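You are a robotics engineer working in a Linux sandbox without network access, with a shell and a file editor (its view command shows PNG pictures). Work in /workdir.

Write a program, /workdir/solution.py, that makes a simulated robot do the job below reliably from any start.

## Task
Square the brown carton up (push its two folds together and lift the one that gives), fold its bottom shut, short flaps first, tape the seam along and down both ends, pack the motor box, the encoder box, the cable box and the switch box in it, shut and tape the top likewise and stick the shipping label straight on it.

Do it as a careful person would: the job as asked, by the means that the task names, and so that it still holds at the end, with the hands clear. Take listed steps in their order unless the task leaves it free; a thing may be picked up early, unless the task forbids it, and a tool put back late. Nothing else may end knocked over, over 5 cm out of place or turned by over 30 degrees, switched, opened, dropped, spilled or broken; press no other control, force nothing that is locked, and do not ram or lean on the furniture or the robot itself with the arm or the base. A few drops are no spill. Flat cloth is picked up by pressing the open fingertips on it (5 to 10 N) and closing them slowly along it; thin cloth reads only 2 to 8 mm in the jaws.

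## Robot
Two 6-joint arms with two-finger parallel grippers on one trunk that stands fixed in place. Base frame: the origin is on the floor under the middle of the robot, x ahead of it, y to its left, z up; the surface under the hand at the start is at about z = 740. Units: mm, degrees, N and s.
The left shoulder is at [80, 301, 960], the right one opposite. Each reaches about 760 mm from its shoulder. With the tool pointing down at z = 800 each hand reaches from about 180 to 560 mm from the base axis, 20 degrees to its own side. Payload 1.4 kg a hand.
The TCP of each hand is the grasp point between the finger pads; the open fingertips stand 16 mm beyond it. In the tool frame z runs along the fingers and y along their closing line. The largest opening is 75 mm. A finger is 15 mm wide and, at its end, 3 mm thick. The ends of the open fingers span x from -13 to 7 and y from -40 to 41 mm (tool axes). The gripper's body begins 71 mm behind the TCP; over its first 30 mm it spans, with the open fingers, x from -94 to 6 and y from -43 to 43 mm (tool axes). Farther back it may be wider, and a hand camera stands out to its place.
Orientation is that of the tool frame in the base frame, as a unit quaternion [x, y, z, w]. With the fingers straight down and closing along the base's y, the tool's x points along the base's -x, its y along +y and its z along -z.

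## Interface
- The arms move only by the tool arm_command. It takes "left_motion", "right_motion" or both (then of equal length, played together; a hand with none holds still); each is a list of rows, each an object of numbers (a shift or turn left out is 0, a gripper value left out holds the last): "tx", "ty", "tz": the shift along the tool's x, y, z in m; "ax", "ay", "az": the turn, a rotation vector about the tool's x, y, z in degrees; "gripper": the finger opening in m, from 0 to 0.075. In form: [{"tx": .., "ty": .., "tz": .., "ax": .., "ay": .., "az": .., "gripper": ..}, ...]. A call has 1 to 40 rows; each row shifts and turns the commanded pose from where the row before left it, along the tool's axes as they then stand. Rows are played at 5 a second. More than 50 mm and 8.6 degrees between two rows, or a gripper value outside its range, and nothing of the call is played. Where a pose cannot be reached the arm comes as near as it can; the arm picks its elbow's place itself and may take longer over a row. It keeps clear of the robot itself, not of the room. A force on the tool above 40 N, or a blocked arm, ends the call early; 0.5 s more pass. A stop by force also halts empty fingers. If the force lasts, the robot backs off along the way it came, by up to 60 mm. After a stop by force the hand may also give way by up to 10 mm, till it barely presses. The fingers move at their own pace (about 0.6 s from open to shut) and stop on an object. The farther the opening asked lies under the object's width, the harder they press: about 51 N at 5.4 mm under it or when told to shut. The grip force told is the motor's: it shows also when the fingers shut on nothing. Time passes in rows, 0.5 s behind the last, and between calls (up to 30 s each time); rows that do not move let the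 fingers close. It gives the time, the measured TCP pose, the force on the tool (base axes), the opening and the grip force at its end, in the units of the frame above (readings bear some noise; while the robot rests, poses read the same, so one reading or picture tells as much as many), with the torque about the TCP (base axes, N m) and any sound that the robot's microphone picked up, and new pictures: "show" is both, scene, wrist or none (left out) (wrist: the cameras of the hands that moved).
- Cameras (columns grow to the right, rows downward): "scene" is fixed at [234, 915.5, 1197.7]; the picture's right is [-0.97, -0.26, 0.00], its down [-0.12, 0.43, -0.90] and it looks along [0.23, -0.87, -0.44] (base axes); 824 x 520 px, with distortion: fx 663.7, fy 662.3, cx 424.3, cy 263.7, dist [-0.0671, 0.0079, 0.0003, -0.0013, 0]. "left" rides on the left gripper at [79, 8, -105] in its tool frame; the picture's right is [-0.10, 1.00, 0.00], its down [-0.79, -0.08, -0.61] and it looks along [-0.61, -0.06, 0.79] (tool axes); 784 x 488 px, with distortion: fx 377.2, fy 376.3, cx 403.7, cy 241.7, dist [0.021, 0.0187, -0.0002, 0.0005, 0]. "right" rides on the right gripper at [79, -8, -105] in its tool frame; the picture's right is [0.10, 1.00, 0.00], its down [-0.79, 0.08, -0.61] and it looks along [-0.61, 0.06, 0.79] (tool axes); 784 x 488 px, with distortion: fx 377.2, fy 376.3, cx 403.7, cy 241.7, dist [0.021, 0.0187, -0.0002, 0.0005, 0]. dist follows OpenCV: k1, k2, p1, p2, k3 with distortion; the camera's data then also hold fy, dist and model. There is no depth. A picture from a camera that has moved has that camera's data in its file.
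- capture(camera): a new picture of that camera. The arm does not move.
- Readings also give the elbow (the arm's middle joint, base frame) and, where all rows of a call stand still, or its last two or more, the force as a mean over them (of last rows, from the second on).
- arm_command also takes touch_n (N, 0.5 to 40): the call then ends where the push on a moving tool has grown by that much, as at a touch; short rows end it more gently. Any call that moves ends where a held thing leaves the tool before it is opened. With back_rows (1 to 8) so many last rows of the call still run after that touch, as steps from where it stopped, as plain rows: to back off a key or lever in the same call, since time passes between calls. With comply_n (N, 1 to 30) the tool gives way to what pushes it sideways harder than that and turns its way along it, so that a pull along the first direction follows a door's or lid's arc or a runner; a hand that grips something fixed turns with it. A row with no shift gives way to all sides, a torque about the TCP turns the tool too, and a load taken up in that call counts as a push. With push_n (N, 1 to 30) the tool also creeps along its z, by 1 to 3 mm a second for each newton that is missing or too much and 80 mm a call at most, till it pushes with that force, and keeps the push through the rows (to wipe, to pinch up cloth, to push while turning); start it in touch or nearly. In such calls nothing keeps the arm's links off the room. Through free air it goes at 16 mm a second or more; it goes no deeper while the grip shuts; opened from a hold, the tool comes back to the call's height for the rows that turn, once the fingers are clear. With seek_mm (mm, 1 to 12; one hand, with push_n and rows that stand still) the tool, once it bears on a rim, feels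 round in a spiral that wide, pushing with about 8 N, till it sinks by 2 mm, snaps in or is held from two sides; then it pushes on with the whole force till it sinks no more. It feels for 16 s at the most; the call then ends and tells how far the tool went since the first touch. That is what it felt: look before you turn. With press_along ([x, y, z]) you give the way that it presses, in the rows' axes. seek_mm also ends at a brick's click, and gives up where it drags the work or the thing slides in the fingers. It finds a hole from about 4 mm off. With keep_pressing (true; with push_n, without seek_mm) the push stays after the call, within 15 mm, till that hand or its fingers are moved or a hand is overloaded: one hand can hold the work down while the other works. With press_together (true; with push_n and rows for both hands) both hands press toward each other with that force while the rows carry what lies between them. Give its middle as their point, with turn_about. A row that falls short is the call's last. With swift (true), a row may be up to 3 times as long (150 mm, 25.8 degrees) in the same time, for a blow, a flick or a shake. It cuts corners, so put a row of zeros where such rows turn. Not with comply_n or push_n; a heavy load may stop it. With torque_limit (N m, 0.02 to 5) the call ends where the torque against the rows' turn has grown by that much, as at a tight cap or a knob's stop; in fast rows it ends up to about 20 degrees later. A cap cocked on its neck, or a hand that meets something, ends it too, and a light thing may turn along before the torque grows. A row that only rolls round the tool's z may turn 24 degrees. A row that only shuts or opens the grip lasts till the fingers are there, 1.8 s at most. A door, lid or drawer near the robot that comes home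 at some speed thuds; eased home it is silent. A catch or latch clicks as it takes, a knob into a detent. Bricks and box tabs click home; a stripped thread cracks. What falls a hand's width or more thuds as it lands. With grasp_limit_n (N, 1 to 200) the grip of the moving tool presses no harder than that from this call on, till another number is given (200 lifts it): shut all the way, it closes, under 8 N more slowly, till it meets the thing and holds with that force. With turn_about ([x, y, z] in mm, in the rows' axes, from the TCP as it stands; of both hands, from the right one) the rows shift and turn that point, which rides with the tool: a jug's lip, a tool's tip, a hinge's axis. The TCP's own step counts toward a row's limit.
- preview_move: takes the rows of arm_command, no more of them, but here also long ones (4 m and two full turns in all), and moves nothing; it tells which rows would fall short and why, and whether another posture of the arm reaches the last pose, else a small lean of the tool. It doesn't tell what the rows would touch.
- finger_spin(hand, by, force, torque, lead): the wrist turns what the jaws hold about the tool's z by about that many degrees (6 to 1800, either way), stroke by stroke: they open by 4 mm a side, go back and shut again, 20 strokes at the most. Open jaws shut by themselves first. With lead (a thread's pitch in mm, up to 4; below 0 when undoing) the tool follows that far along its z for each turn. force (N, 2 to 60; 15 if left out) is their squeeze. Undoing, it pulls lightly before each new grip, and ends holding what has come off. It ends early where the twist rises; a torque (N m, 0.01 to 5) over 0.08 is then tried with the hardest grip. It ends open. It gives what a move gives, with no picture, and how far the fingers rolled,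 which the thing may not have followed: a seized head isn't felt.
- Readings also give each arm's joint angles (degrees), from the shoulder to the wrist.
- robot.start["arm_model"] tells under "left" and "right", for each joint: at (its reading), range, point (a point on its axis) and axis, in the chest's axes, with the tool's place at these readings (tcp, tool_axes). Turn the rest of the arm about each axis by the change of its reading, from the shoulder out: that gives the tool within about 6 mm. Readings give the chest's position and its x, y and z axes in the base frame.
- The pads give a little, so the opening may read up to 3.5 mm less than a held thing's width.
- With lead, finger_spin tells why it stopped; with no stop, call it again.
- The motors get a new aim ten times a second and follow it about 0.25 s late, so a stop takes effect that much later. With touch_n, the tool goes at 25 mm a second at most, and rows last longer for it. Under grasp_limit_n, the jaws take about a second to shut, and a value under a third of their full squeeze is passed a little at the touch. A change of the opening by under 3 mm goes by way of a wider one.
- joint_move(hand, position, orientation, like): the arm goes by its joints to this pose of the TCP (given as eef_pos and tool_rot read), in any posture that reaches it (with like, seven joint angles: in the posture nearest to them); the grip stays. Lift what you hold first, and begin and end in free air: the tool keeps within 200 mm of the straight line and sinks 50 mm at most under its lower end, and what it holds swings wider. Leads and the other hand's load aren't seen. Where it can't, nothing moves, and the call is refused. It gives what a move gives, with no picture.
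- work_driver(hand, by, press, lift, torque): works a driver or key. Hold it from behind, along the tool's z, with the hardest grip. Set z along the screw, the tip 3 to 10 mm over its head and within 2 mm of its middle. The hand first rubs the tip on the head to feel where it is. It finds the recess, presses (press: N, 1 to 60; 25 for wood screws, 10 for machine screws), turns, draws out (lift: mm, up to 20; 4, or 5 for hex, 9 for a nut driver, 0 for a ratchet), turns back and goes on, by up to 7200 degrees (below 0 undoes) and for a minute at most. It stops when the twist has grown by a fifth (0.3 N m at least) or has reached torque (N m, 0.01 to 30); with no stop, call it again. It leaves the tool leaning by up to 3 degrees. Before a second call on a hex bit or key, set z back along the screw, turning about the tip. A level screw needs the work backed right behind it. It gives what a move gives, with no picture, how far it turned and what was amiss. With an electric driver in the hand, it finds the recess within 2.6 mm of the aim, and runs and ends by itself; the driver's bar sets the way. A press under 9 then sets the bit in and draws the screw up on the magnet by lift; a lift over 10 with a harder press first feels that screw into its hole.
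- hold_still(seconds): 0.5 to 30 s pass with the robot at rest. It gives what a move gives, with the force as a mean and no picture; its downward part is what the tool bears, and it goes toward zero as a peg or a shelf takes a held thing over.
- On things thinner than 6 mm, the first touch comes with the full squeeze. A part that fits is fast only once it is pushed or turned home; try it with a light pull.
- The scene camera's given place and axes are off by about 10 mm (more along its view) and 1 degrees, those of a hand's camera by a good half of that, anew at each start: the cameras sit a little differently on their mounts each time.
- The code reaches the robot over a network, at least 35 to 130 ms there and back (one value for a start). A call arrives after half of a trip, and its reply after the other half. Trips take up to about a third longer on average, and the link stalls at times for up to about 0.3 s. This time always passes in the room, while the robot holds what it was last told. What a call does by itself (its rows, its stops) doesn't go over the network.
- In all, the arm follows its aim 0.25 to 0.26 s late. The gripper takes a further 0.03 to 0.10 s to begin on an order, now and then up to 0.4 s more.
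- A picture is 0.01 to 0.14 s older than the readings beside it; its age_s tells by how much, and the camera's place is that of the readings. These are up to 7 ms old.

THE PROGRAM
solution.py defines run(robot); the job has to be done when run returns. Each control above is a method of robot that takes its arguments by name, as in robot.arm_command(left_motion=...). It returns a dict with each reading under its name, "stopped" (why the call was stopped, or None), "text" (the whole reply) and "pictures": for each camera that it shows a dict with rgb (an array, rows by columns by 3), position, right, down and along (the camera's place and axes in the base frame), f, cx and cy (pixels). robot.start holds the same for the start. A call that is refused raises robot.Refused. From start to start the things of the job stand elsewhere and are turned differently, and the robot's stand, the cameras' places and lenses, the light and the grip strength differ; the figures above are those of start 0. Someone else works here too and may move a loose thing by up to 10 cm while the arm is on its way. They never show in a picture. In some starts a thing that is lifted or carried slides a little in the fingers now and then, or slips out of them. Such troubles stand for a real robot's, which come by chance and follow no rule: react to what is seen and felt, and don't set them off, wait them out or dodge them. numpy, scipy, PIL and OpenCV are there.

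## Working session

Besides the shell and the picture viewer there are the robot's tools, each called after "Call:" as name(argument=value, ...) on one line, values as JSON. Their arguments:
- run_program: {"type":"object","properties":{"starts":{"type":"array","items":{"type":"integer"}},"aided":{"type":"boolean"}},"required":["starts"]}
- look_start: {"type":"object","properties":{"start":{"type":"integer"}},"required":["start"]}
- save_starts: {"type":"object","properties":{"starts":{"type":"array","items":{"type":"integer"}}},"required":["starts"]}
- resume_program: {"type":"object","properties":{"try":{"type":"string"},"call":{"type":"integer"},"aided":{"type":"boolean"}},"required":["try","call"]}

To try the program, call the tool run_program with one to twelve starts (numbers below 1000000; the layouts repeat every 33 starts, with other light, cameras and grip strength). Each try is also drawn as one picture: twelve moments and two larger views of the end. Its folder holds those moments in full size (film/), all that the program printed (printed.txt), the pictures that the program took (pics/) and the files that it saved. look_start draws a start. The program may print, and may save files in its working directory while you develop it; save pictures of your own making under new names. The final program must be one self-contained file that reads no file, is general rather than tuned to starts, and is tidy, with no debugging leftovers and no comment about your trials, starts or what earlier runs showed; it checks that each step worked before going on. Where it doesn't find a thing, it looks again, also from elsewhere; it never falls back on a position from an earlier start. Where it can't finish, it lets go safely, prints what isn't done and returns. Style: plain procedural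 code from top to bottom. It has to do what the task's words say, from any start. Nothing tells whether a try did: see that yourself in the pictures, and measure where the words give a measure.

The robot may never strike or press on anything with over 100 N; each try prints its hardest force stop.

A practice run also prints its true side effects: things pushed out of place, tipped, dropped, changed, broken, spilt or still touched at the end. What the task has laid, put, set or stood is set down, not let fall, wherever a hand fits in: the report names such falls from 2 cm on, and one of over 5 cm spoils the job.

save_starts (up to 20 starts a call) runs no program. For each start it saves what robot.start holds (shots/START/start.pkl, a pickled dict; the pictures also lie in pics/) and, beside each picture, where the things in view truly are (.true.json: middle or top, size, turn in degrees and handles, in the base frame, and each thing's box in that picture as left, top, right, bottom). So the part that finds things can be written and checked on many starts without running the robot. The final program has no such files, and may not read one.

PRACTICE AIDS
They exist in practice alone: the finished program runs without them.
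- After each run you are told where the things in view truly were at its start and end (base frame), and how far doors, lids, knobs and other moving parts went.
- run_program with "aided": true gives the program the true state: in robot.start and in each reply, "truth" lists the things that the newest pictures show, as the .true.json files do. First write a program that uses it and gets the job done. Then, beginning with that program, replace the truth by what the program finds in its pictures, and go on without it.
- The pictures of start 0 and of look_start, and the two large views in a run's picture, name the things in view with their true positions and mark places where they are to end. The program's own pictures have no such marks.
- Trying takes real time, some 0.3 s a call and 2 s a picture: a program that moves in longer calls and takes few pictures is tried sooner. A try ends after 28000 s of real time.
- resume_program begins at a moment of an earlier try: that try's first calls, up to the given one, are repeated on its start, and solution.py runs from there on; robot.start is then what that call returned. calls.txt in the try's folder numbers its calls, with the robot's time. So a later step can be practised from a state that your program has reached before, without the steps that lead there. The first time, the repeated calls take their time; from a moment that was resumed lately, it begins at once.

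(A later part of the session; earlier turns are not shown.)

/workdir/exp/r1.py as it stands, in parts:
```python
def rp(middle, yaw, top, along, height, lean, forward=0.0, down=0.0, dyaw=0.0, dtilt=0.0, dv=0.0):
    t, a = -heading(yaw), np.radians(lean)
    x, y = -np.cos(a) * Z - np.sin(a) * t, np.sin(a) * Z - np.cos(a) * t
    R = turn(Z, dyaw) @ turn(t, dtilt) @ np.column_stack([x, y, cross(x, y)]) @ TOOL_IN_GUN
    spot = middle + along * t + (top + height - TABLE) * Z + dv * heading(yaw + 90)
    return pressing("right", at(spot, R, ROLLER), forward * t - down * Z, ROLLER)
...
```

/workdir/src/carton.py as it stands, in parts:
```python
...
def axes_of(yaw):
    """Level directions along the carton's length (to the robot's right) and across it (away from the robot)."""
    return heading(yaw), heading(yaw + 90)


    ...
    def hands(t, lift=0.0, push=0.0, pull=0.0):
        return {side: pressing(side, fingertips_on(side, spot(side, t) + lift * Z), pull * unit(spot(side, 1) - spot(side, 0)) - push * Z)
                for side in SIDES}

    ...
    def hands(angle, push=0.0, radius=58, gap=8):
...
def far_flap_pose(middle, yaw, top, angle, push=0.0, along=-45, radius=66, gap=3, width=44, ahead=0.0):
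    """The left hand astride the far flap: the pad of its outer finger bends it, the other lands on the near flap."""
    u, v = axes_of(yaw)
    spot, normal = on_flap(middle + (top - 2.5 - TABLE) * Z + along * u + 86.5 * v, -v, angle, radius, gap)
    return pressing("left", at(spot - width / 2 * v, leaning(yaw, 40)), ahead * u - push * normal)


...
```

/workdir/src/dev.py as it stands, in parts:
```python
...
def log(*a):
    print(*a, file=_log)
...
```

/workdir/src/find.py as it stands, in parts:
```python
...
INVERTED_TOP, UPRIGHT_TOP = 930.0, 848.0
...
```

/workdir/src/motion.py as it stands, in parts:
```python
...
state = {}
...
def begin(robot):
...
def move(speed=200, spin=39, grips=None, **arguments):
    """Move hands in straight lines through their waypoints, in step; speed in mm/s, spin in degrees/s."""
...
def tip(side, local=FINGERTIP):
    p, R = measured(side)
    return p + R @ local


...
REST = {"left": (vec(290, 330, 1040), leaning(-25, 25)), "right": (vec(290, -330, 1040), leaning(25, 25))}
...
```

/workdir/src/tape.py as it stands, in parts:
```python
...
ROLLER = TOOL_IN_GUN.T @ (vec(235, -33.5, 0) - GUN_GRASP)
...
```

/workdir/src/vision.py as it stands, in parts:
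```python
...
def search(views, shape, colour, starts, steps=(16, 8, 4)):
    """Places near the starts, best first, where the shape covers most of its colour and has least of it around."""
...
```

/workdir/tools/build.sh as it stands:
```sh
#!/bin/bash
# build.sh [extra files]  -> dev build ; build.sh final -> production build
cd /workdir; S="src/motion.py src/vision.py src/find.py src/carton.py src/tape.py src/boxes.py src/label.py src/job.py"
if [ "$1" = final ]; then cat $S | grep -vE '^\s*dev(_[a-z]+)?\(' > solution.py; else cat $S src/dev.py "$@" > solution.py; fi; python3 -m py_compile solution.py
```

View /tmp/m.png

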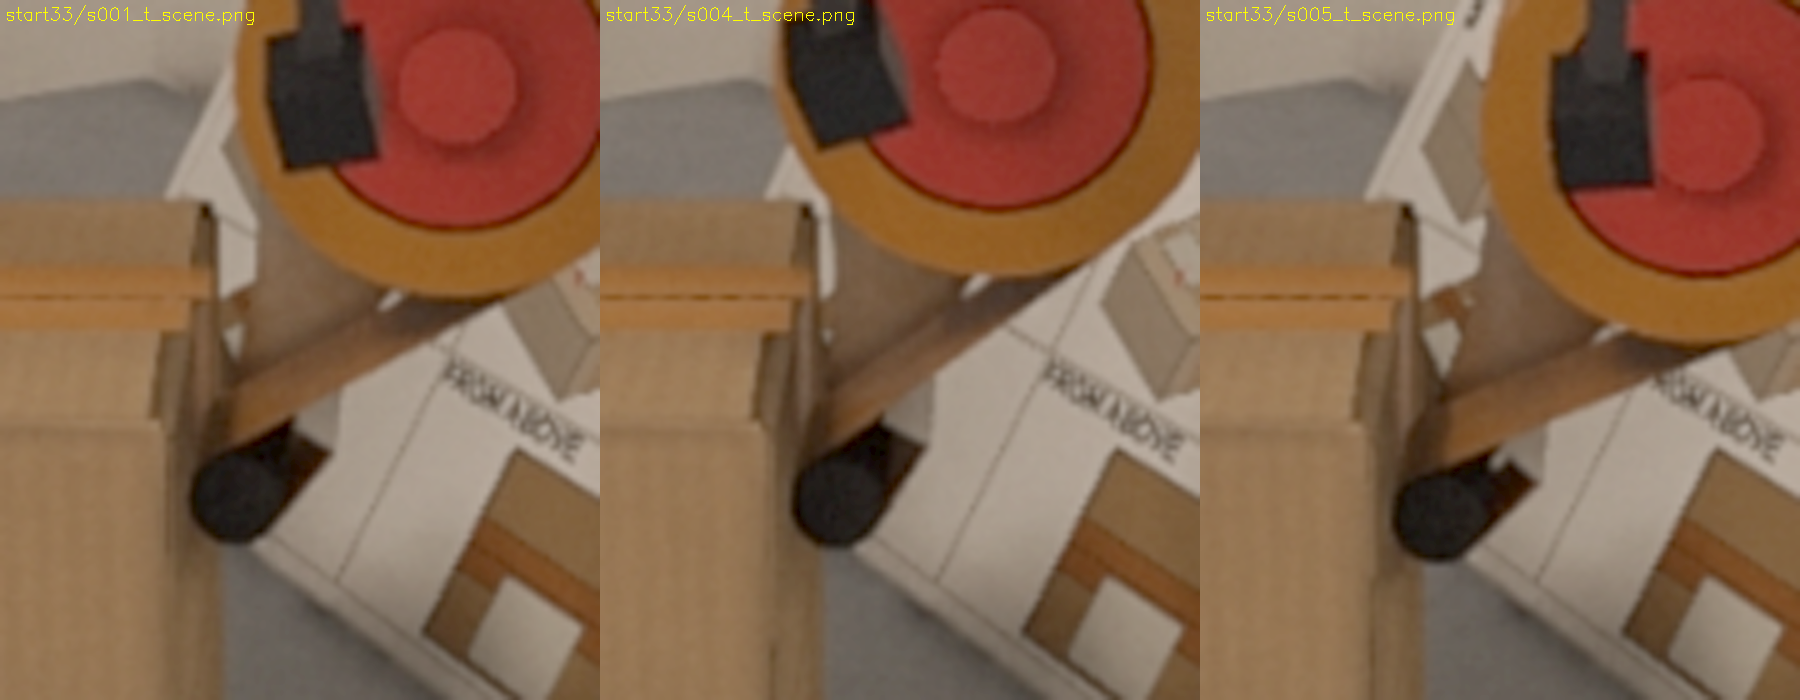

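```bash
cd /workdir; cat > exp/r2.py <<'E'
exec(open('/workdir/exp/r1.py').read().split('def trial')[0])
def run(robot):
    begin(robot)
    (middle, yaw), top = state["carton"], INVERTED_TOP
    u, v = axes_of(yaw); out = []
    def roll(*p, speed=50, **k):
        state["heard"] = ""
        move(speed=speed, right=rp(middle, yaw, top, *p, **k))
        spot = tip("right", ROLLER)
        out.append(f"[s{(middle - spot) @ u:.0f} z{spot[2]-top:.0f} {state['heard']}]")
        return (middle - spot) @ u, spot[2] - top
    def wall(tag, z0=-62, dz=32, lean=0, push=9.5, speed=50, **k):
        out.clear()
        _, h = roll(-170, z0, lean, speed=130, **k)
        w, _ = roll(-136, 2 * z0 - h, lean, push, speed=70, **k)
        roll(w, z0 + dz, lean, push, -0.5, speed=speed, **k)
        ok = 'rip' in ''.join(out)
        roll(w - 12, z0 + dz, lean, speed=100, **k)
        if ok: roll(-260, z0 + 70, lean, speed=130, **k)
        print(tag, 'RIP' if ok else 'no', *out)
    wall('down', z0=-35, dz=-35)
    wall('long', z0=-85, dz=75)
    wall('light', push=5)
    wall('slow', speed=12)
    wall('yaw-7', dyaw=-7)
    wall('lean-15', lean=-15)
    move(speed=80, left=far_flap_pose(middle, yaw, top, 90, 10, gap=2, ahead=3))
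    wall('left 10N')
    out.clear()
    roll(-170, 40, 0, speed=130); roll(-105, 30, 4, speed=130); roll(-105, 12, 4, 0, 9); roll(-50, 12, 8, 0, 9); roll(-50, 30, 8); roll(-185, 120, 0, speed=130)
    print('top', *out)
    wall('after top')
E
tools/build.sh exp/r2.py
```

```text
(no output)
```

Call:
resume_program(try="107_start33", call=232, aided=true)

```text
start 33: the program crashed; ended at 473 s after 36 calls; force stops 0; side effects: spares carton front bottom is still touched; tape gun is still touched; picture: runs/109_start33/film.png
truly, at the start (base frame, mm): motor box middle [312.0, 371.0, 760.0], turned -100.0 degrees; brown carton inside top [439.0, 161.0, 828.0], turned -117.0 degrees; encoder box middle [396.0, 385.0, 757.0], turned -99.0 degrees; cable box middle [511.0, 357.0, 754.0], turned -138.0 degrees; switch box middle [596.0, 461.0, 755.0], turned -160.0 degrees; shipping label middle [706.0, -357.0, 815.0], turned -86.0 degrees; brown carton back bottom flap middle [319.0, 31.0, 752.0], turned to 0.0 degrees (shut 90.0, open 0.0); brown carton right bottom flap middle [307.0, -2.0, 745.0], turned to -0.0 degrees (shut 90.0, open 0.0); brown carton back wall middle [403.0, -11.0, 752.0], turned to 178.0 degrees (shut 90.0, open 0.0); brown carton right wall middle [387.0, -43.0, 745.0], turned to 2.0 degrees (shut 90.0, open 0.0); brown carton front bottom flap middle [395.0, 183.0, 742.0], turned to 0.0 degrees (shut 90.0, open 0.0); brown carton right top flap middle [467.0, -83.0, 745.0], turned to -0.0 degrees (shut 90.0, open 0.0); brown carton back top flap middle [487.0, -53.0, 752.0], turned to 0.0 degrees (shut 90.0, open 0.0); blue shorts middle [26.0, 643.0, 766.0], its own corners (two of the hem, then the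 upper outer ends) [[76.0, 628.0, 741.0], [-6.0, 598.0, 741.0], [-17.0, 655.0, 761.0], [-9.0, 674.0, 741.0]], the middle of its top edge [-56.0, 623.0, 759.0], 28% lying open; brown carton left bottom flap middle [415.0, 213.0, 749.0], turned to 0.0 degrees (shut 90.0, open 0.0); tennis ball middle [454.0, 564.0, 777.0], turned -91.0 degrees
truly, at the end (base frame, mm): brown carton middle [385.0, -80.0, 876.0], turned -31.0 degrees; motor box middle [312.0, 371.0, 760.0], turned -100.0 degrees; brown carton inside top [430.0, -6.0, 921.0], turned -31.0 degrees; encoder box middle [396.0, 385.0, 757.0], turned -99.0 degrees; shipping label middle [706.0, -357.0, 815.0], turned -86.0 degrees; brown carton left bottom flap middle [364.0, 34.0, 919.0], turned to 95.7 degrees (shut 90.0, open 0.0); brown carton left wall middle [328.0, 57.0, 876.0], turned to 88.6 degrees (shut 90.0, open 0.0); brown carton front bottom flap middle [408.0, -43.0, 927.0], turned to 90.5 degrees (shut 90.0, open 0.0); red tape gun middle [476.0, -47.0, 1095.0], turned -15.0 degrees; brown carton back bottom flap middle [457.0, 29.0, 927.0], turned to 89.5 degrees (shut 90.0, open 0.0); brown carton back wall middle [479.0, 66.0, 876.0], turned to 91.4 degrees (shut 90.0, open 0.0); brown carton left top flap middle [329.0, 57.0, 786.0], turned to 0.5 degrees (shut 90.0, open 0.0); brown carton right bottom flap middle [500.0, -47.0, 921.0], turned to 92.7 degrees (shut 90.0, open 0.0); brown carton front top flap middle [384.0, -82.0, 783.0], turned to -3.3 degrees (shut 90.0, open 0.0); brown carton right wall middle [536.0, -70.0, 876.0], turned to 88.6 degrees (shut 90.0, open 0.0); brown carton right top flap middle [536.0, -71.0, 786.0], turned to 0.0 degrees (shut 90.0, open 0.0)
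truly, parts that move: brown carton back bottom flap turns from 90 (shut) to 0 (open) degrees: 0 at the start, 0 to 90 on the way, 89.5 at the end; brown carton right bottom flap turns from 90 (shut) to 0 (open) degrees: -0 at the start, -0 to 92.8 on the way, 92.7 at the end; brown carton back wall turns from 90 (shut) to 0 (open) degrees: 178 at the start, 91.4 to 178 on the way, 91.4 at the end; brown carton right wall turns from 90 (shut) to 0 (open) degrees: 2 at the start, 2 to 88.6 on the way, 88.6 at the end; brown carton front bottom flap turns from 90 (shut) to 0 (open) degrees: 0 at the start, 0 to 90.5 on the way, 90.5 at the end; brown carton right top flap turns from 90 (shut) to 0 (open) degrees: -0 at the start, -0 to -0 on the way, 0 at the end; brown carton back top flap turns from 90 (shut) to 0 (open) degrees: 0 at the start, 0 to 0 on the way, 0 at the end; brown carton left bottom flap turns from 90 (shut) to 0 (open) degrees: 0 at the start, 0 to 95.7 on the way, 95.7 at the end
down RIP [s-169 z-40 ] [s-121 z-33 ] [s-120 z-68 rip] [s-139 z-70 ] [s-259 z34 snap]
long no [s-168 z-90 ] [s-122 z-83 ] [s-119 z-20 ] [s-139 z-12 ]
light RIP [s-168 z-61 ] [s-133 z-66 ] [s-133 z-35 rip] [s-144 z-29 ] [s-260 z9 snap]
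slow no [s-167 z-65 ] [s-122 z-61 ] [s-119 z-40 ] [s-141 z-29 ]
yaw-7 no [s-168 z-60 ] [s-121 z-65 ] [s-120 z-36 ] [s-140 z-28 ]
lean-15 no [s-168 z-61 ] [s-125 z-63 ] [s-121 z-36 ] [s-143 z-28 rip]
left 10N no [s-167 z-65 snap] [s-135 z-59 ] [s-135 z-37 ] [s-157 z-28 ]
Traceback (most recent call last):
  File "solution.py", line 2280, in run
    roll(-170, 40, 0, speed=130); roll(-105, 30, 4, speed=130); roll(-105, 12, 4, 0, 9); roll(-50, 12, 8, 0, 9); roll(-50, 30, 8); roll(-185, 120, 0, speed=130)
                                                                                                                                   ~~~~^^^^^^^^^^^^^^^^^^^^^^^^^
  File "solution.py", line 2258, in roll
    move(speed=speed, right=rp(middle, yaw, top, *p, **k))
                            ~~^^^^^^^^^^^^^^^^^^^^^^^^^^^
  File "<string>", line 6, in rp
  File "solution.py", line 159, in pressing
    check_reach(side, [pose])
    ~~~~~~~~~~~^^^^^^^^^^^^^^
  File "solution.py", line 220, in check_reach
    require(margin(side, p, R) > -6, f"the {side} hand cannot reach {np.round(p)}")
    ~~~~~~~^^^^^^^^^^^^^^^^^^^^^^^^^^^^^^^^^^^^^^^^^^^^^^^^^^^^^^^^^^^^^^^^^^^^^^^^
  File "solution.py", line 27, in require
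    raise Failed(trouble)
<run_path>.Failed: the right hand cannot reach [ 592. -116. 1240.]
```

```bash
cd /workdir; cat runs/109_start33/printed.txt
```

```text
down RIP [s-169 z-40 ] [s-121 z-33 ] [s-120 z-68 rip] [s-139 z-70 ] [s-259 z34 snap]
long no [s-168 z-90 ] [s-122 z-83 ] [s-119 z-20 ] [s-139 z-12 ]
light RIP [s-168 z-61 ] [s-133 z-66 ] [s-133 z-35 rip] [s-144 z-29 ] [s-260 z9 snap]
slow no [s-167 z-65 ] [s-122 z-61 ] [s-119 z-40 ] [s-141 z-29 ]
yaw-7 no [s-168 z-60 ] [s-121 z-65 ] [s-120 z-36 ] [s-140 z-28 ]
lean-15 no [s-168 z-61 ] [s-125 z-63 ] [s-121 z-36 ] [s-143 z-28 rip]
left 10N no [s-167 z-65 snap] [s-135 z-59 ] [s-135 z-37 ] [s-157 z-28 ]
Traceback (most recent call last):
  File "solution.py", line 2280, in run
    roll(-170, 40, 0, speed=130); roll(-105, 30, 4, speed=130); roll(-105, 12, 4, 0, 9); roll(-50, 12, 8, 0, 9); roll(-50, 30, 8); roll(-185, 120, 0, speed=130)
                                                                                                                                   ~~~~^^^^^^^^^^^^^^^^^^^^^^^^^
  File "solution.py", line 2258, in roll
    move(speed=speed, right=rp(middle, yaw, top, *p, **k))
                            ~~^^^^^^^^^^^^^^^^^^^^^^^^^^^
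  File "<string>", line 6, in rp
  File "solution.py", line 159, in pressing
    check_reach(side, [pose])
    ~~~~~~~~~~~^^^^^^^^^^^^^^
  File "solution.py", line 220, in check_reach
    require(margin(side, p, R) > -6, f"the {side} hand cannot reach {np.round(p)}")
    ~~~~~~~^^^^^^^^^^^^^^^^^^^^^^^^^^^^^^^^^^^^^^^^^^^^^^^^^^^^^^^^^^^^^^^^^^^^^^^^
  File "solution.py", line 27, in require
    raise Failed(trouble)
<run_path>.Failed: the right hand cannot reach [ 592. -116. 1240.]
```

```bash
cd /workdir; cat > exp/r2.py <<'E'
exec(open('/workdir/exp/r1.py').read().split('def trial')[0])
def run(robot):
    begin(robot)
    (middle, yaw), top = state["carton"], INVERTED_TOP
    u, v = axes_of(yaw); out = []
    def roll(*p, speed=50, **k):
        state["heard"] = ""
        move(speed=speed, right=rp(middle, yaw, top, *p, **k))
        spot = tip("right", ROLLER)
        out.append(f"[s{(middle - spot) @ u:.0f} z{spot[2]-top:.0f} {state['heard']}]")
        return (middle - spot) @ u, spot[2] - top
    def wall(first, push, z0=-62, dz=32, lean=0, speed=50, **k):
        out.clear()
        _, h = roll(-170, z0, lean, speed=130, **k)
        w, _ = roll(-136, 2 * z0 - h, lean, first, speed=70, **k)
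        roll(w, z0 + dz, lean, push, -0.5, speed=speed, **k)
        roll(-150, z0 + dz, lean, speed=200, **k)
        roll(-260, z0 + 70, lean, speed=200, **k)
        print(first, push, z0, dz, k, 'RIP' if 'rip' in ''.join(out) else 'no', *out)
    for p in (5, 7, 3, 6, 4, 8, 9.5): wall(p, p)
    wall(5, 9.5); wall(9.5, 5); wall(9.5, 9.5, z0=-35, dz=25); wall(9.5, 9.5, z0=-62, dz=-25); wall(5, 5, dv=55); wall(5, 5)
E
tools/build.sh exp/r2.py
```

```text
(no output)
```

Call:
resume_program(try="107_start33", call=232)

```text
start 33: the program crashed; ended at 497 s after 59 calls; force stops 0; side effects: spares carton front bottom is still touched; tape gun is still touched; picture: runs/110_start33/film.png
truly, at the start (base frame, mm): motor box middle [312.0, 371.0, 760.0], turned -100.0 degrees; brown carton inside top [439.0, 161.0, 828.0], turned -117.0 degrees; encoder box middle [396.0, 385.0, 757.0], turned -99.0 degrees; cable box middle [511.0, 357.0, 754.0], turned -138.0 degrees; switch box middle [596.0, 461.0, 755.0], turned -160.0 degrees; shipping label middle [706.0, -357.0, 815.0], turned -86.0 degrees; brown carton back bottom flap middle [319.0, 31.0, 752.0], turned to 0.0 degrees (shut 90.0, open 0.0); brown carton right bottom flap middle [307.0, -2.0, 745.0], turned to -0.0 degrees (shut 90.0, open 0.0); brown carton back wall middle [403.0, -11.0, 752.0], turned to 178.0 degrees (shut 90.0, open 0.0); brown carton right wall middle [387.0, -43.0, 745.0], turned to 2.0 degrees (shut 90.0, open 0.0); brown carton front bottom flap middle [395.0, 183.0, 742.0], turned to 0.0 degrees (shut 90.0, open 0.0); brown carton right top flap middle [467.0, -83.0, 745.0], turned to -0.0 degrees (shut 90.0, open 0.0); brown carton back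 top flap middle [487.0, -53.0, 752.0], turned to 0.0 degrees (shut 90.0, open 0.0); blue shorts middle [26.0, 643.0, 766.0], its own corners (two of the hem, then the upper outer ends) [[76.0, 628.0, 741.0], [-6.0, 598.0, 741.0], [-17.0, 655.0, 761.0], [-9.0, 674.0, 741.0]], the middle of its top edge [-56.0, 623.0, 759.0], 28% lying open; brown carton left bottom flap middle [415.0, 213.0, 749.0], turned to 0.0 degrees (shut 90.0, open 0.0); tennis ball middle [454.0, 564.0, 777.0], turned -91.0 degrees
truly, at the end (base frame, mm): brown carton middle [371.0, -72.0, 876.0], turned -32.0 degrees; motor box middle [312.0, 371.0, 760.0], turned -100.0 degrees; brown carton inside top [417.0, 1.0, 920.0], turned -32.0 degrees; shipping label middle [706.0, -357.0, 815.0], turned -86.0 degrees; brown carton left bottom flap middle [351.0, 42.0, 918.0], turned to 95.7 degrees (shut 90.0, open 0.0); red tape gun middle [605.0, -65.0, 1042.0], turned -50.0 degrees; brown carton left wall middle [315.0, 65.0, 876.0], turned to 88.8 degrees (shut 90.0, open 0.0); brown carton front bottom flap middle [394.0, -36.0, 926.0], turned to 90.5 degrees (shut 90.0, open 0.0); brown carton back bottom flap middle [443.0, 37.0, 927.0], turned to 89.3 degrees (shut 90.0, open 0.0); brown carton back wall middle [465.0, 73.0, 876.0], turned to 91.2 degrees (shut 90.0, open 0.0); brown carton left top flap middle [315.0, 65.0, 786.0], turned to 0.5 degrees (shut 90.0, open 0.0); brown carton right bottom flap middle [485.0, -41.0, 920.0], turned to 93.1 degrees (shut 90.0, open 0.0); brown carton front top flap middle [368.0, -77.0, 782.0], turned to -6.8 degrees (shut 90.0, open 0.0); brown carton right wall middle [521.0, -64.0, 876.0], turned to 88.8 degrees (shut 90.0, open 0.0);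 brown carton right top flap middle [521.0, -64.0, 786.0], turned to 0.0 degrees (shut 90.0, open 0.0); leaflet middle [756.0, 93.0, 873.0], turned -92.0 degrees
truly, parts that move: brown carton back bottom flap turns from 90 (shut) to 0 (open) degrees: 0 at the start, 0 to 90 on the way, 89.3 at the end; brown carton right bottom flap turns from 90 (shut) to 0 (open) degrees: -0 at the start, -0 to 93.1 on the way, 93.1 at the end; brown carton back wall turns from 90 (shut) to 0 (open) degrees: 178 at the start, 91.2 to 178 on the way, 91.2 at the end; brown carton right wall turns from 90 (shut) to 0 (open) degrees: 2 at the start, 2 to 88.8 on the way, 88.8 at the end; brown carton front bottom flap turns from 90 (shut) to 0 (open) degrees: 0 at the start, 0 to 90.5 on the way, 90.5 at the end; brown carton right top flap turns from 90 (shut) to 0 (open) degrees: -0 at the start, -0 to -0 on the way, 0 at the end; brown carton back top flap turns from 90 (shut) to 0 (open) degrees: 0 at the start, 0 to 0 on the way, 0 at the end; brown carton left bottom flap turns from 90 (shut) to 0 (open) degrees: 0 at the start, 0 to 95.7 on the way, 95.7 at the end
5 5 -62 32 {} no [s-168 z-66 ] [s-133 z-63 ] [s-133 z-36 ] [s-153 z-27 ] [s-259 z12 ]
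7 7 -62 32 {} no [s-167 z-68 ] [s-129 z-61 ] [s-128 z-37 ] [s-153 z-31 ] [s-260 z11 ]
3 3 -62 32 {} no [s-167 z-67 ] [s-136 z-61 ] [s-136 z-34 ] [s-148 z-28 ] [s-261 z10 ]
6 6 -62 32 {} no [s-167 z-66 ] [s-132 z-62 ] [s-132 z-36 ] [s-151 z-28 ] [s-259 z10 ]
4 4 -62 32 {} no [s-166 z-66 ] [s-135 z-60 ] [s-136 z-35 ] [s-151 z-27 ] [s-260 z11 ]
8 8 -62 32 {} no [s-167 z-65 ] [s-127 z-62 ] [s-126 z-37 ] [s-154 z-31 ] [s-259 z10 ]
9.5 9.5 -62 32 {} no [s-167 z-66 ] [s-122 z-61 ] [s-119 z-38 ] [s-151 z-31 ] [s-259 z11 ]
5 9.5 -62 32 {} no [s-166 z-66 ] [s-133 z-60 ] [s-123 z-38 ] [s-147 z-30 ] [s-261 z11 ]
9.5 5 -62 32 {} no [s-167 z-66 ] [s-122 z-60 ] [s-126 z-33 ] [s-156 z-27 ] [s-259 z11 ]
9.5 9.5 -35 25 {} no [s-168 z-36 ] [s-124 z-35 ] [s-120 z-17 ] [s-150 z-11 ] [s-259 z37 ]
9.5 9.5 -62 -25 {} no [s-167 z-65 ] [s-122 z-60 ] [s-121 z-82 ] [s-152 z-87 ] [s-259 z13 ]
Traceback (most recent call last):
  File "solution.py", line 2271, in run
    wall(5, 9.5); wall(9.5, 5); wall(9.5, 9.5, z0=-35, dz=25); wall(9.5, 9.5, z0=-62, dz=-25); wall(5, 5, dv=55); wall(5, 5)
                                                                                               ~~~~^^^^^^^^^^^^^
  File "solution.py", line 2268, in wall
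    roll(-260, z0 + 70, lean, speed=200, **k)
    ~~~~^^^^^^^^^^^^^^^^^^^^^^^^^^^^^^^^^^^^^
  File "solution.py", line 2258, in roll
    move(speed=speed, right=rp(middle, yaw, top, *p, **k))
                            ~~^^^^^^^^^^^^^^^^^^^^^^^^^^^
  File "<string>", line 6, in rp
  File "solution.py", line 159, in pressing
    check_reach(side, [pose])
    ~~~~~~~~~~~^^^^^^^^^^^^^^
  File "solution.py", line 220, in check_reach
    require(margin(side, p, R) > -6, f"the {side} hand cannot reach {np.round(p)}")
    ~~~~~~~^^^^^^^^^^^^^^^^^^^^^^^^^^^^^^^^^^^^^^^^^^^^^^^^^^^^^^^^^^^^^^^^^^^^^^^^
  File "solution.py", line 27, in require
    raise Failed(trouble)
<run_path>.Failed: the right hand cannot reach [ 685. -111. 1128.]
```

```bash
cd /workdir; cat runs/110_start33/printed.txt
```

```text
5 5 -62 32 {} no [s-168 z-66 ] [s-133 z-63 ] [s-133 z-36 ] [s-153 z-27 ] [s-259 z12 ]
7 7 -62 32 {} no [s-167 z-68 ] [s-129 z-61 ] [s-128 z-37 ] [s-153 z-31 ] [s-260 z11 ]
3 3 -62 32 {} no [s-167 z-67 ] [s-136 z-61 ] [s-136 z-34 ] [s-148 z-28 ] [s-261 z10 ]
6 6 -62 32 {} no [s-167 z-66 ] [s-132 z-62 ] [s-132 z-36 ] [s-151 z-28 ] [s-259 z10 ]
4 4 -62 32 {} no [s-166 z-66 ] [s-135 z-60 ] [s-136 z-35 ] [s-151 z-27 ] [s-260 z11 ]
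8 8 -62 32 {} no [s-167 z-65 ] [s-127 z-62 ] [s-126 z-37 ] [s-154 z-31 ] [s-259 z10 ]
9.5 9.5 -62 32 {} no [s-167 z-66 ] [s-122 z-61 ] [s-119 z-38 ] [s-151 z-31 ] [s-259 z11 ]
5 9.5 -62 32 {} no [s-166 z-66 ] [s-133 z-60 ] [s-123 z-38 ] [s-147 z-30 ] [s-261 z11 ]
9.5 5 -62 32 {} no [s-167 z-66 ] [s-122 z-60 ] [s-126 z-33 ] [s-156 z-27 ] [s-259 z11 ]
9.5 9.5 -35 25 {} no [s-168 z-36 ] [s-124 z-35 ] [s-120 z-17 ] [s-150 z-11 ] [s-259 z37 ]
9.5 9.5 -62 -25 {} no [s-167 z-65 ] [s-122 z-60 ] [s-121 z-82 ] [s-152 z-87 ] [s-259 z13 ]
Traceback (most recent call last):
  File "solution.py", line 2271, in run
    wall(5, 9.5); wall(9.5, 5); wall(9.5, 9.5, z0=-35, dz=25); wall(9.5, 9.5, z0=-62, dz=-25); wall(5, 5, dv=55); wall(5, 5)
                                                                                               ~~~~^^^^^^^^^^^^^
  File "solution.py", line 2268, in wall
    roll(-260, z0 + 70, lean, speed=200, **k)
    ~~~~^^^^^^^^^^^^^^^^^^^^^^^^^^^^^^^^^^^^^
  File "solution.py", line 2258, in roll
    move(speed=speed, right=rp(middle, yaw, top, *p, **k))
                            ~~^^^^^^^^^^^^^^^^^^^^^^^^^^^
  File "<string>", line 6, in rp
  File "solution.py", line 159, in pressing
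    check_reach(side, [pose])
    ~~~~~~~~~~~^^^^^^^^^^^^^^
  File "solution.py", line 220, in check_reach
    require(margin(side, p, R) > -6, f"the {side} hand cannot reach {np.round(p)}")
    ~~~~~~~^^^^^^^^^^^^^^^^^^^^^^^^^^^^^^^^^^^^^^^^^^^^^^^^^^^^^^^^^^^^^^^^^^^^^^^^
  File "solution.py", line 27, in require
    raise Failed(trouble)
<run_path>.Failed: the right hand cannot reach [ 685. -111. 1128.]
```

```bash
cd /workdir; cat > exp/r2.py <<'E'
exec(open('/workdir/exp/r1.py').read().split('def trial')[0])
def run(robot):
    begin(robot)
    (middle, yaw), top = state["carton"], INVERTED_TOP
    u, v = axes_of(yaw); out = []
    def roll(*p, speed=50, **k):
        state["heard"] = ""
        move(speed=speed, right=rp(middle, yaw, top, *p, **k))
        spot = tip("right", ROLLER)
        out.append(f"[s{(middle - spot) @ u:.0f} z{spot[2]-top:.0f} v{(spot-middle)@v:.0f} {state['heard']}]")
        return (middle - spot) @ u, spot[2] - top
    def wall(first, push, z0=-62, dz=32, lean=0, speed=50, **k):
        out.clear()
        _, h = roll(-165, z0, lean, speed=160, **k)
        w, _ = roll(-136, 2 * z0 - h, lean, first, speed=70, **k)
        roll(w, z0 + dz, lean, push, -0.5, speed=speed, **k)
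        roll(-150, z0 + dz, lean, speed=200, **k)
        if 'rip' in ''.join(out): roll(-225, z0 + 60, lean, speed=200, **k)
        print(first, k, 'RIP' if 'rip' in ''.join(out) else 'no', *out[1:], flush=True)
    for dv in (20, 3, 6, 10, 30, 35, 40, 45, 0):
        try: wall(7, 7, dv=dv)
        except Failed as e: print(dv, e)
    wall(5, 5, dv=20); wall(4, 4, dv=20); wall(3, 3, dv=20); wall(7, 7, dv=20, dyaw=6); wall(7, 7, dv=20, dtilt=7)
E
tools/build.sh exp/r2.py
```

```text
(no output)
```

Call:
resume_program(try="107_start33", call=232, aided=true)

```text
start 33: the program ran to its end; ended at 498 s after 65 calls; force stops 0; side effects: spares carton front bottom is still touched; tape gun is still touched; picture: runs/111_start33/film.png
truly, at the start (base frame, mm): motor box middle [312.0, 371.0, 760.0], turned -100.0 degrees; brown carton inside top [439.0, 161.0, 828.0], turned -117.0 degrees; encoder box middle [396.0, 385.0, 757.0], turned -99.0 degrees; cable box middle [511.0, 357.0, 754.0], turned -138.0 degrees; switch box middle [596.0, 461.0, 755.0], turned -160.0 degrees; shipping label middle [706.0, -357.0, 815.0], turned -86.0 degrees; brown carton back bottom flap middle [319.0, 31.0, 752.0], turned to 0.0 degrees (shut 90.0, open 0.0); brown carton right bottom flap middle [307.0, -2.0, 745.0], turned to -0.0 degrees (shut 90.0, open 0.0); brown carton back wall middle [403.0, -11.0, 752.0], turned to 178.0 degrees (shut 90.0, open 0.0); brown carton right wall middle [387.0, -43.0, 745.0], turned to 2.0 degrees (shut 90.0, open 0.0); brown carton front bottom flap middle [395.0, 183.0, 742.0], turned to 0.0 degrees (shut 90.0, open 0.0); brown carton right top flap middle [467.0, -83.0, 745.0], turned to -0.0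 degrees (shut 90.0, open 0.0); brown carton back top flap middle [487.0, -53.0, 752.0], turned to 0.0 degrees (shut 90.0, open 0.0); blue shorts middle [26.0, 643.0, 766.0], its own corners (two of the hem, then the upper outer ends) [[76.0, 628.0, 741.0], [-6.0, 598.0, 741.0], [-17.0, 655.0, 761.0], [-9.0, 674.0, 741.0]], the middle of its top edge [-56.0, 623.0, 759.0], 28% lying open; brown carton left bottom flap middle [415.0, 213.0, 749.0], turned to 0.0 degrees (shut 90.0, open 0.0); tennis ball middle [454.0, 564.0, 777.0], turned -91.0 degrees
truly, at the end (base frame, mm): brown carton middle [371.0, -72.0, 876.0], turned -32.0 degrees; motor box middle [312.0, 371.0, 760.0], turned -100.0 degrees; brown carton inside top [417.0, 1.0, 920.0], turned -32.0 degrees; shipping label middle [706.0, -357.0, 815.0], turned -86.0 degrees; brown carton left bottom flap middle [351.0, 42.0, 918.0], turned to 95.7 degrees (shut 90.0, open 0.0); red tape gun middle [655.0, -121.0, 1064.0], turned -119.0 degrees; brown carton left wall middle [315.0, 65.0, 876.0], turned to 88.9 degrees (shut 90.0, open 0.0); brown carton front bottom flap middle [394.0, -36.0, 926.0], turned to 90.5 degrees (shut 90.0, open 0.0); brown carton back bottom flap middle [442.0, 37.0, 927.0], turned to 89.3 degrees (shut 90.0, open 0.0); brown carton back wall middle [465.0, 73.0, 876.0], turned to 91.1 degrees (shut 90.0, open 0.0); brown carton left top flap middle [315.0, 65.0, 786.0], turned to 0.5 degrees (shut 90.0, open 0.0); brown carton right bottom flap middle [485.0, -40.0, 920.0], turned to 93.2 degrees (shut 90.0, open 0.0); brown carton front top flap middle [368.0, -77.0, 782.0], turned to -6.8 degrees (shut 90.0, open 0.0); brown carton right wall middle [521.0, -64.0, 876.0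], turned to 88.9 degrees (shut 90.0, open 0.0); brown carton right top flap middle [521.0, -64.0, 786.0], turned to 0.0 degrees (shut 90.0, open 0.0); leaflet middle [756.0, 93.0, 873.0], turned -92.0 degrees
truly, parts that move: brown carton back bottom flap turns from 90 (shut) to 0 (open) degrees: 0 at the start, 0 to 90 on the way, 89.3 at the end; brown carton right bottom flap turns from 90 (shut) to 0 (open) degrees: -0 at the start, -0 to 93.2 on the way, 93.2 at the end; brown carton back wall turns from 90 (shut) to 0 (open) degrees: 178 at the start, 91.1 to 178 on the way, 91.1 at the end; brown carton right wall turns from 90 (shut) to 0 (open) degrees: 2 at the start, 2 to 88.9 on the way, 88.9 at the end; brown carton front bottom flap turns from 90 (shut) to 0 (open) degrees: 0 at the start, 0 to 90.5 on the way, 90.5 at the end; brown carton right top flap turns from 90 (shut) to 0 (open) degrees: -0 at the start, -0 to -0 on the way, 0 at the end; brown carton back top flap turns from 90 (shut) to 0 (open) degrees: 0 at the start, 0 to 0 on the way, 0 at the end; brown carton left bottom flap turns from 90 (shut) to 0 (open) degrees: 0 at the start, 0 to 95.7 on the way, 95.7 at the end
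7 {'dv': 20} RIP [s-128 z-66 v14 ] [s-128 z-38 v15 rip] [s-150 z-33 v19 ] [s-221 z-0 v19 snap]
7 {'dv': 3} RIP [s-128 z-63 v-3 ] [s-128 z-38 v-2 rip] [s-153 z-30 v4 ] [s-225 z-1 v2 snap]
7 {'dv': 6} RIP [s-129 z-62 v-1 ] [s-128 z-37 v1 rip] [s-154 z-30 v8 ] [s-223 z-1 v6 snap]
7 {'dv': 10} RIP [s-128 z-63 v3 ] [s-128 z-37 v6 rip] [s-149 z-29 v11 ] [s-224 z-1 v8 snap]
7 {'dv': 30} no [s-128 z-63 v23 ] [s-128 z-38 v25 ] [s-155 z-28 v34 ]
7 {'dv': 35} no [s-129 z-68 v28 ] [s-128 z-37 v31 ] [s-150 z-30 v35 ]
7 {'dv': 40} no [s-129 z-68 v33 ] [s-128 z-38 v36 ] [s-148 z-31 v39 ]
7 {'dv': 45} no [s-129 z-67 v38 ] [s-128 z-38 v40 ] [s-152 z-29 v47 ]
7 {'dv': 0} RIP [s-129 z-59 v-6 ] [s-128 z-37 v-4 rip] [s-151 z-31 v1 ] [s-223 z-1 v-1 snap]
5 {'dv': 20} RIP [s-134 z-63 v14 ] [s-134 z-36 v18 rip] [s-151 z-28 v21 ] [s-222 z1 v20 snap]
4 {'dv': 20} RIP [s-135 z-62 v16 ] [s-136 z-36 v18 rip] [s-151 z-31 v20 ] [s-224 z-1 v20 snap]
3 {'dv': 20} no [s-137 z-60 v18 ] [s-137 z-35 v17 ] [s-149 z-28 v21 ]
7 {'dv': 20, 'dyaw': 6} RIP [s-131 z-63 v13 ] [s-130 z-39 v14 rip] [s-151 z-30 v20 ] [s-223 z1 v20 snap]
7 {'dv': 20, 'dtilt': 7} RIP [s-130 z-60 v15 ] [s-130 z-36 v16 rip] [s-151 z-31 v20 ] [s-223 z-2 v19 snap]
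```

```bash
cd /workdir; cat runs/111_start33/printed.txt
```

```text
7 {'dv': 20} RIP [s-128 z-66 v14 ] [s-128 z-38 v15 rip] [s-150 z-33 v19 ] [s-221 z-0 v19 snap]
7 {'dv': 3} RIP [s-128 z-63 v-3 ] [s-128 z-38 v-2 rip] [s-153 z-30 v4 ] [s-225 z-1 v2 snap]
7 {'dv': 6} RIP [s-129 z-62 v-1 ] [s-128 z-37 v1 rip] [s-154 z-30 v8 ] [s-223 z-1 v6 snap]
7 {'dv': 10} RIP [s-128 z-63 v3 ] [s-128 z-37 v6 rip] [s-149 z-29 v11 ] [s-224 z-1 v8 snap]
7 {'dv': 30} no [s-128 z-63 v23 ] [s-128 z-38 v25 ] [s-155 z-28 v34 ]
7 {'dv': 35} no [s-129 z-68 v28 ] [s-128 z-37 v31 ] [s-150 z-30 v35 ]
7 {'dv': 40} no [s-129 z-68 v33 ] [s-128 z-38 v36 ] [s-148 z-31 v39 ]
7 {'dv': 45} no [s-129 z-67 v38 ] [s-128 z-38 v40 ] [s-152 z-29 v47 ]
7 {'dv': 0} RIP [s-129 z-59 v-6 ] [s-128 z-37 v-4 rip] [s-151 z-31 v1 ] [s-223 z-1 v-1 snap]
5 {'dv': 20} RIP [s-134 z-63 v14 ] [s-134 z-36 v18 rip] [s-151 z-28 v21 ] [s-222 z1 v20 snap]
4 {'dv': 20} RIP [s-135 z-62 v16 ] [s-136 z-36 v18 rip] [s-151 z-31 v20 ] [s-224 z-1 v20 snap]
3 {'dv': 20} no [s-137 z-60 v18 ] [s-137 z-35 v17 ] [s-149 z-28 v21 ]
7 {'dv': 20, 'dyaw': 6} RIP [s-131 z-63 v13 ] [s-130 z-39 v14 rip] [s-151 z-30 v20 ] [s-223 z1 v20 snap]
7 {'dv': 20, 'dtilt': 7} RIP [s-130 z-60 v15 ] [s-130 z-36 v16 rip] [s-151 z-31 v20 ] [s-223 z-2 v19 snap]
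```

```bash
cd /workdir
cat > /tmp/g2.py <<'E'
import re,glob,numpy as np
np.set_printoptions(precision=1,suppress=True,linewidth=200)
rows={}
for d in sorted(glob.glob('/workdir/runs/10[247]_*')):
    L=open(d+'/log.txt').read().split('\n'); step=0; cur=None
    for l in L:
        if l.startswith('STEP'): step=int(l.split()[1])
        m=re.search(r'CARTON .* err u (\S+) v (\S+) yaw (\S+)',l)
        if m: err=[float(x) for x in m.groups()]
        m=re.search(r'ROLL \[(.*)\] s (\S+) z (\S+) v (\S+)',l)
        if m:
            p=[float(x) for x in m[1].split()]
            if p[0]==-170: cur=[]; rows.setdefault((d[14:17],step),[]).append((d[14:],err,cur))
            cur.append((p,float(m[2]),float(m[3]),float(m[4])))
for k,R in rows.items():
    print(k)
    for name,err,cur in R:
        if len(cur)>=13: print('  ',name,np.array(err),'v',' '.join('%3.0f'%c[3] for c in cur),'| wall',cur[1][1],'cmd',cur[8][0][0],'s95',cur[7][1],'edge',cur[8][1],cur[8][2])
E
python3 /tmp/g2.py
```

```text
('102', 5)
   102_start35 [ 0.1  3.3 -0.8] v  -1  -5  -6  -7  -1  -9  -2  -6  -5   0 -16 -12   0 | wall -128.0 cmd 121.3 s95 90.0 edge 115.0 8.0
   102_start50 [ 0.7  4.1 -1.1] v  -4  -6  -6  -5  -2  -7  -1  -5  -7   0 -12 -10   1 | wall -127.0 cmd 125.2 s95 88.0 edge 114.0 10.0
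   102_start52 [-2.   3.9 -0.2] v  -2  -6  -4  -4   1  -7  -3  -2  -5   1 -12  -7   1 | wall -130.0 cmd 119.6 s95 91.0 edge 113.0 7.0
   102_start58 [-2.5  2.4  0.2] v   1  -3  -3  -1   3 -10  -3  -6  -6   2 -13  -5   1 | wall -127.0 cmd 118.9 s95 94.0 edge 112.0 3.0
   102_start62 [-4.5  2.1 -0.9] v  -1  -5  -3  -4   2  -3   2  -1  -3   2 -12 -10   1 | wall -126.0 cmd 125.9 s95 88.0 edge 117.0 12.0
('102', 14)
   102_start35 [ 1.9 -0.5 -0.5] v  -1  -2  -1  -2  -0  -9  -4  -5  -6   0 -17 -12  -0 | wall -122.0 cmd 128.6 s95 89.0 edge 119.0 7.0
   102_start50 [2.2 2.2 0.2] v  -3  -5  -3  -3  -1  -7  -2  -4  -5   2 -11  -7   0 | wall -123.0 cmd 131.0 s95 86.0 edge 121.0 7.0
   102_start52 [ 1.9  2.7 -0.4] v  -2  -5  -4  -3   1  -6  -2  -4  -4   2 -17 -12  -0 | wall -124.0 cmd 126.4 s95 90.0 edge 117.0 7.0
   102_start58 [1.  0.6 0.2] v   2  -0   1   7   4  -7  -5  -6  -6   5  -9 -28   2 | wall -124.0 cmd 124.9 s95 91.0 edge 121.0 2.0
   102_start58 [1.6 1.  0.3] v  -3  -4  -2  -1   0 -11  -4  -6  -8   1 -12 -10   0 | wall -124.0 cmd 127.8 s95 89.0 edge 119.0 1.0
   102_start62 [-1.   0.3 -0.3] v  -0  -1  -2  -2   1  -2  -1  -3  -5   1 -14 -10  -1 | wall -123.0 cmd 126.5 s95 90.0 edge 119.0 10.0
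('104', 5)
   104_start38 [-2.6  0.4 -1.3] v  -4  -8  -6  -6  -1  -4   1  -5  -7  -1 -13  -9  -1 | wall -129.0 cmd 124.7 s95 87.0 edge 114.0 11.0
   104_start40 [-0.1  5.  -0.8] v  -2  -6  -7  -7   0  -7  -3  -5  -6   1 -11  -6   1 | wall -130.0 cmd 121.5 s95 88.0 edge 110.0 9.0
   104_start40 [-0.3 -8.8 -2.2] v  -2  -5  -2  -3   1  -8   1  -2  -3   2 -12  -6   4 | wall -129.0 cmd 124.7 s95 86.0 edge 115.0 9.0
   104_start41 [-2.   4.  -0.7] v  -1  -7  -3  -4   0  -1   5  -1  -4   1 -11  -7   0 | wall -128.0 cmd 124.6 s95 87.0 edge 114.0 11.0
   104_start41 [-1.6 -6.6 -2.2] v  -1  -4  -2  -4   1  -4   2   0  -2   2  -9  -6   3 | wall -129.0 cmd 124.0 s95 87.0 edge 113.0 10.0
   104_start41 [ -2.1 -10.4  -2.1] v  -3  -5  -2  -2   1  -2   5   1  -1   2 -13  -8   3 | wall -129.0 cmd 123.2 s95 87.0 edge 113.0 11.0
   104_start42 [-5.   6.4  0.2] v   0  -2  -1  -2   2  -5   1  -3  -3   4 -14  -8   4 | wall -127.0 cmd 119.5 s95 93.0 edge 118.0 4.0
   104_start44 [ 0.3  5.1 -0.8] v  -3  -5  -4  -5   0  -9  -2  -5  -6   3 -11  -9   0 | wall -127.0 cmd 121.8 s95 91.0 edge 114.0 7.0
   104_start46 [-3.6  2.6 -0.7] v  -2  -5  -4  -5  -0  -4   3  -1  -4   2 -11  -6   2 | wall -130.0 cmd 121.8 s95 88.0 edge 112.0 12.0
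   104_start47 [-2.9  3.5 -1.2] v  -1  -6  -6  -6  -0  -4   3  -1  -5  -0 -13  -8  -1 | wall -133.0 cmd 117.6 s95 90.0 edge 107.0 9.0
   104_start48 [-0.5  5.6 -1.2] v  -2  -5  -4  -5  -1  -8  -0  -3  -5   2 -13 -10  -1 | wall -130.0 cmd 118.0 s95 92.0 edge 112.0 8.0
   104_start53 [-0.5  2.6 -0.7] v  -0  -4  -4  -5   0  -7  -2  -9  -8  -1 -13 -10  -0 | wall -129.0 cmd 119.5 s95 91.0 edge 115.0 8.0
   104_start55 [-1.  4. -1.] v  -2  -6  -6  -6  -2  -6   2  -4  -5   2 -12  -8   2 | wall -129.0 cmd 118.9 s95 92.0 edge 109.0 12.0
('104', 14)
   104_start38 [ 1.3  2.4 -0.1] v  -1  -6  -3  -3  -0  -6   0  -4  -6   2 -11  -4  -1 | wall -125.0 cmd 129.5 s95 85.0 edge 117.0 9.0
   104_start42 [-1.4  0.4  0. ] v   1  -1   1   1   3  -7  -1  -5  -4   7 -15 -28   5 | wall -125.0 cmd 124.4 s95 90.0 edge 117.0 2.0
   104_start42 [ 1.1 -0.2  0. ] v  -3  -6  -3  -3   0 -11  -4  -6  -8   3 -16 -11   0 | wall -122.0 cmd 128.3 s95 90.0 edge 120.0 3.0
   104_start44 [4.3 2.2 0. ] v  -4  -7  -4  -4  -2  -9  -2  -5  -6  -1 -15 -11  -1 | wall -122.0 cmd 128.7 s95 89.0 edge 120.0 5.0
   104_start48 [2.6 2.8 0.7] v  -2  -5  -3  -4   0  -8  -2  -4  -7  -0 -13 -11  -2 | wall -126.0 cmd 119.9 s95 94.0 edge 115.0 6.0
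   104_start53 [2.4 1.  1. ] v   0  -3  -1  -0  -0  -6  -2  -6  -8   1 -15  -9  -1 | wall -125.0 cmd 120.6 s95 94.0 edge 115.0 8.0
   104_start55 [0.9 2.4 0.3] v  -4  -5  -3  -3  -2  -6  -2  -5  -8   0 -15 -11  -2 | wall -126.0 cmd 121.9 s95 93.0 edge 116.0 10.0
('107', 5)
   107_start33 [-5.4  2.5 -0.3] v  -2  -6  -7  -8   0  -8   2  -3 -23   3 -14 -13   1 | wall -118.0 cmd 134.4 s95 87.0 edge 140.0 -41.0
   107_start37 [-1.7  1.  -0.8] v  -2  -6  -8  -8   1  -9   3  -3  -7   3  -9 -10   2 | wall -123.0 cmd 132.0 s95 85.0 edge 134.0 -11.0
   107_start41 [-1.9  5.  -0.7] v  -2  -7  -5  -5   1  -2   6   1  -1   2  -9  -8   3 | wall -123.0 cmd 131.4 s95 86.0 edge 121.0 11.0
   107_start52 [-0.4  5.2 -1.2] v   0  -8  -5  -6   2  -6  -0  -1  -5   2 -12 -13   2 | wall -121.0 cmd 130.9 s95 88.0 edge 137.0 -10.0
   107_start56 [-5.6  3.4  0.1] v  -2  -7  -7  -7   2  -4   4   2  -7   4 -12 -10   1 | wall -124.0 cmd 130.7 s95 86.0 edge 133.0 -8.0
   107_start59 [-4.8  3.3 -0.5] v  -2  -9  -6  -7   1  -4   3  -2  -4   1 -13 -12   1 | wall -121.0 cmd 130.6 s95 89.0 edge 133.0 -2.0
   107_start61 [-0.4  2.4 -1.5] v  -3  -7  -5  -5  -0  -7   2  -2  -2   0 -14 -14   2 | wall -119.0 cmd 136.1 s95 85.0 edge 129.0 7.0
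   107_start63 [-0.2  4.3 -0.7] v  -2  -7  -5  -5   3  -3   5   1  -1   3 -10 -10   2 | wall -123.0 cmd 130.6 s95 86.0 edge 121.0 11.0
   107_start64 [-0.6  3.3 -0.9] v  -2  -8  -6  -7   1  -7   0  -3  -4   2 -11 -11   3 | wall -122.0 cmd 130.3 s95 88.0 edge 121.0 6.0
   107_start65 [-0.8  1.7 -0.7] v  -0  -4  -6  -6   1  -6   0  -1  -3   1 -11 -12   1 | wall -124.0 cmd 127.6 s95 89.0 edge 134.0 -13.0
('107', 14)
   107_start37 [1.6 0.3 0. ] v  -5  -4  -1  -2  -0  -4   2  -1  -4   4  -8 -10   1 | wall -116.0 cmd 137.1 s95 87.0 edge 122.0 10.0
   107_start41 [ 1.6  4.5 -0.2] v  -2  -4  -2  -3  -0  -4   3  -3  -4   2 -11 -11   2 | wall -121.0 cmd 132.4 s95 87.0 edge 121.0 10.0
   107_start52 [ 1.6  2.7 -0.1] v  -3  -5  -4  -3  -1  -7  -1  -4  -7   2 -14 -13  -2 | wall -118.0 cmd 135.0 s95 87.0 edge 125.0 6.0
   107_start59 [-0.8  0.7  0.2] v  -2  -5  -4  -4  -0  -5   0  -4  -5   3 -15 -14  -0 | wall -116.0 cmd 137.6 s95 87.0 edge 125.0 7.0
   107_start61 [ 3.9  1.  -0.3] v   0  -5   0  -0  -0  -4   1  -3  -4   2 -13 -11   0 | wall -115.0 cmd 138.3 s95 87.0 edge 126.0 8.0
   107_start63 [1.5 2.4 0.1] v  -4  -6  -5  -4   1  -6  -1  -4  -5   2 -11 -10   0 | wall -122.0 cmd 128.6 s95 89.0 edge 118.0 7.0
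   107_start64 [ 0.4  1.  -0.1] v  -2  -6  -4  -4   1  -5   2  -5  -5   3 -12 -12  -0 | wall -118.0 cmd 136.0 s95 86.0 edge 122.0 8.0
   107_start65 [-0.1 -0.1 -0.3] v  -2  -6  -3  -4  -1  -6  -1  -4  -6   1 -14 -14   0 | wall -118.0 cmd 133.2 s95 88.0 edge 121.0 6.0
```

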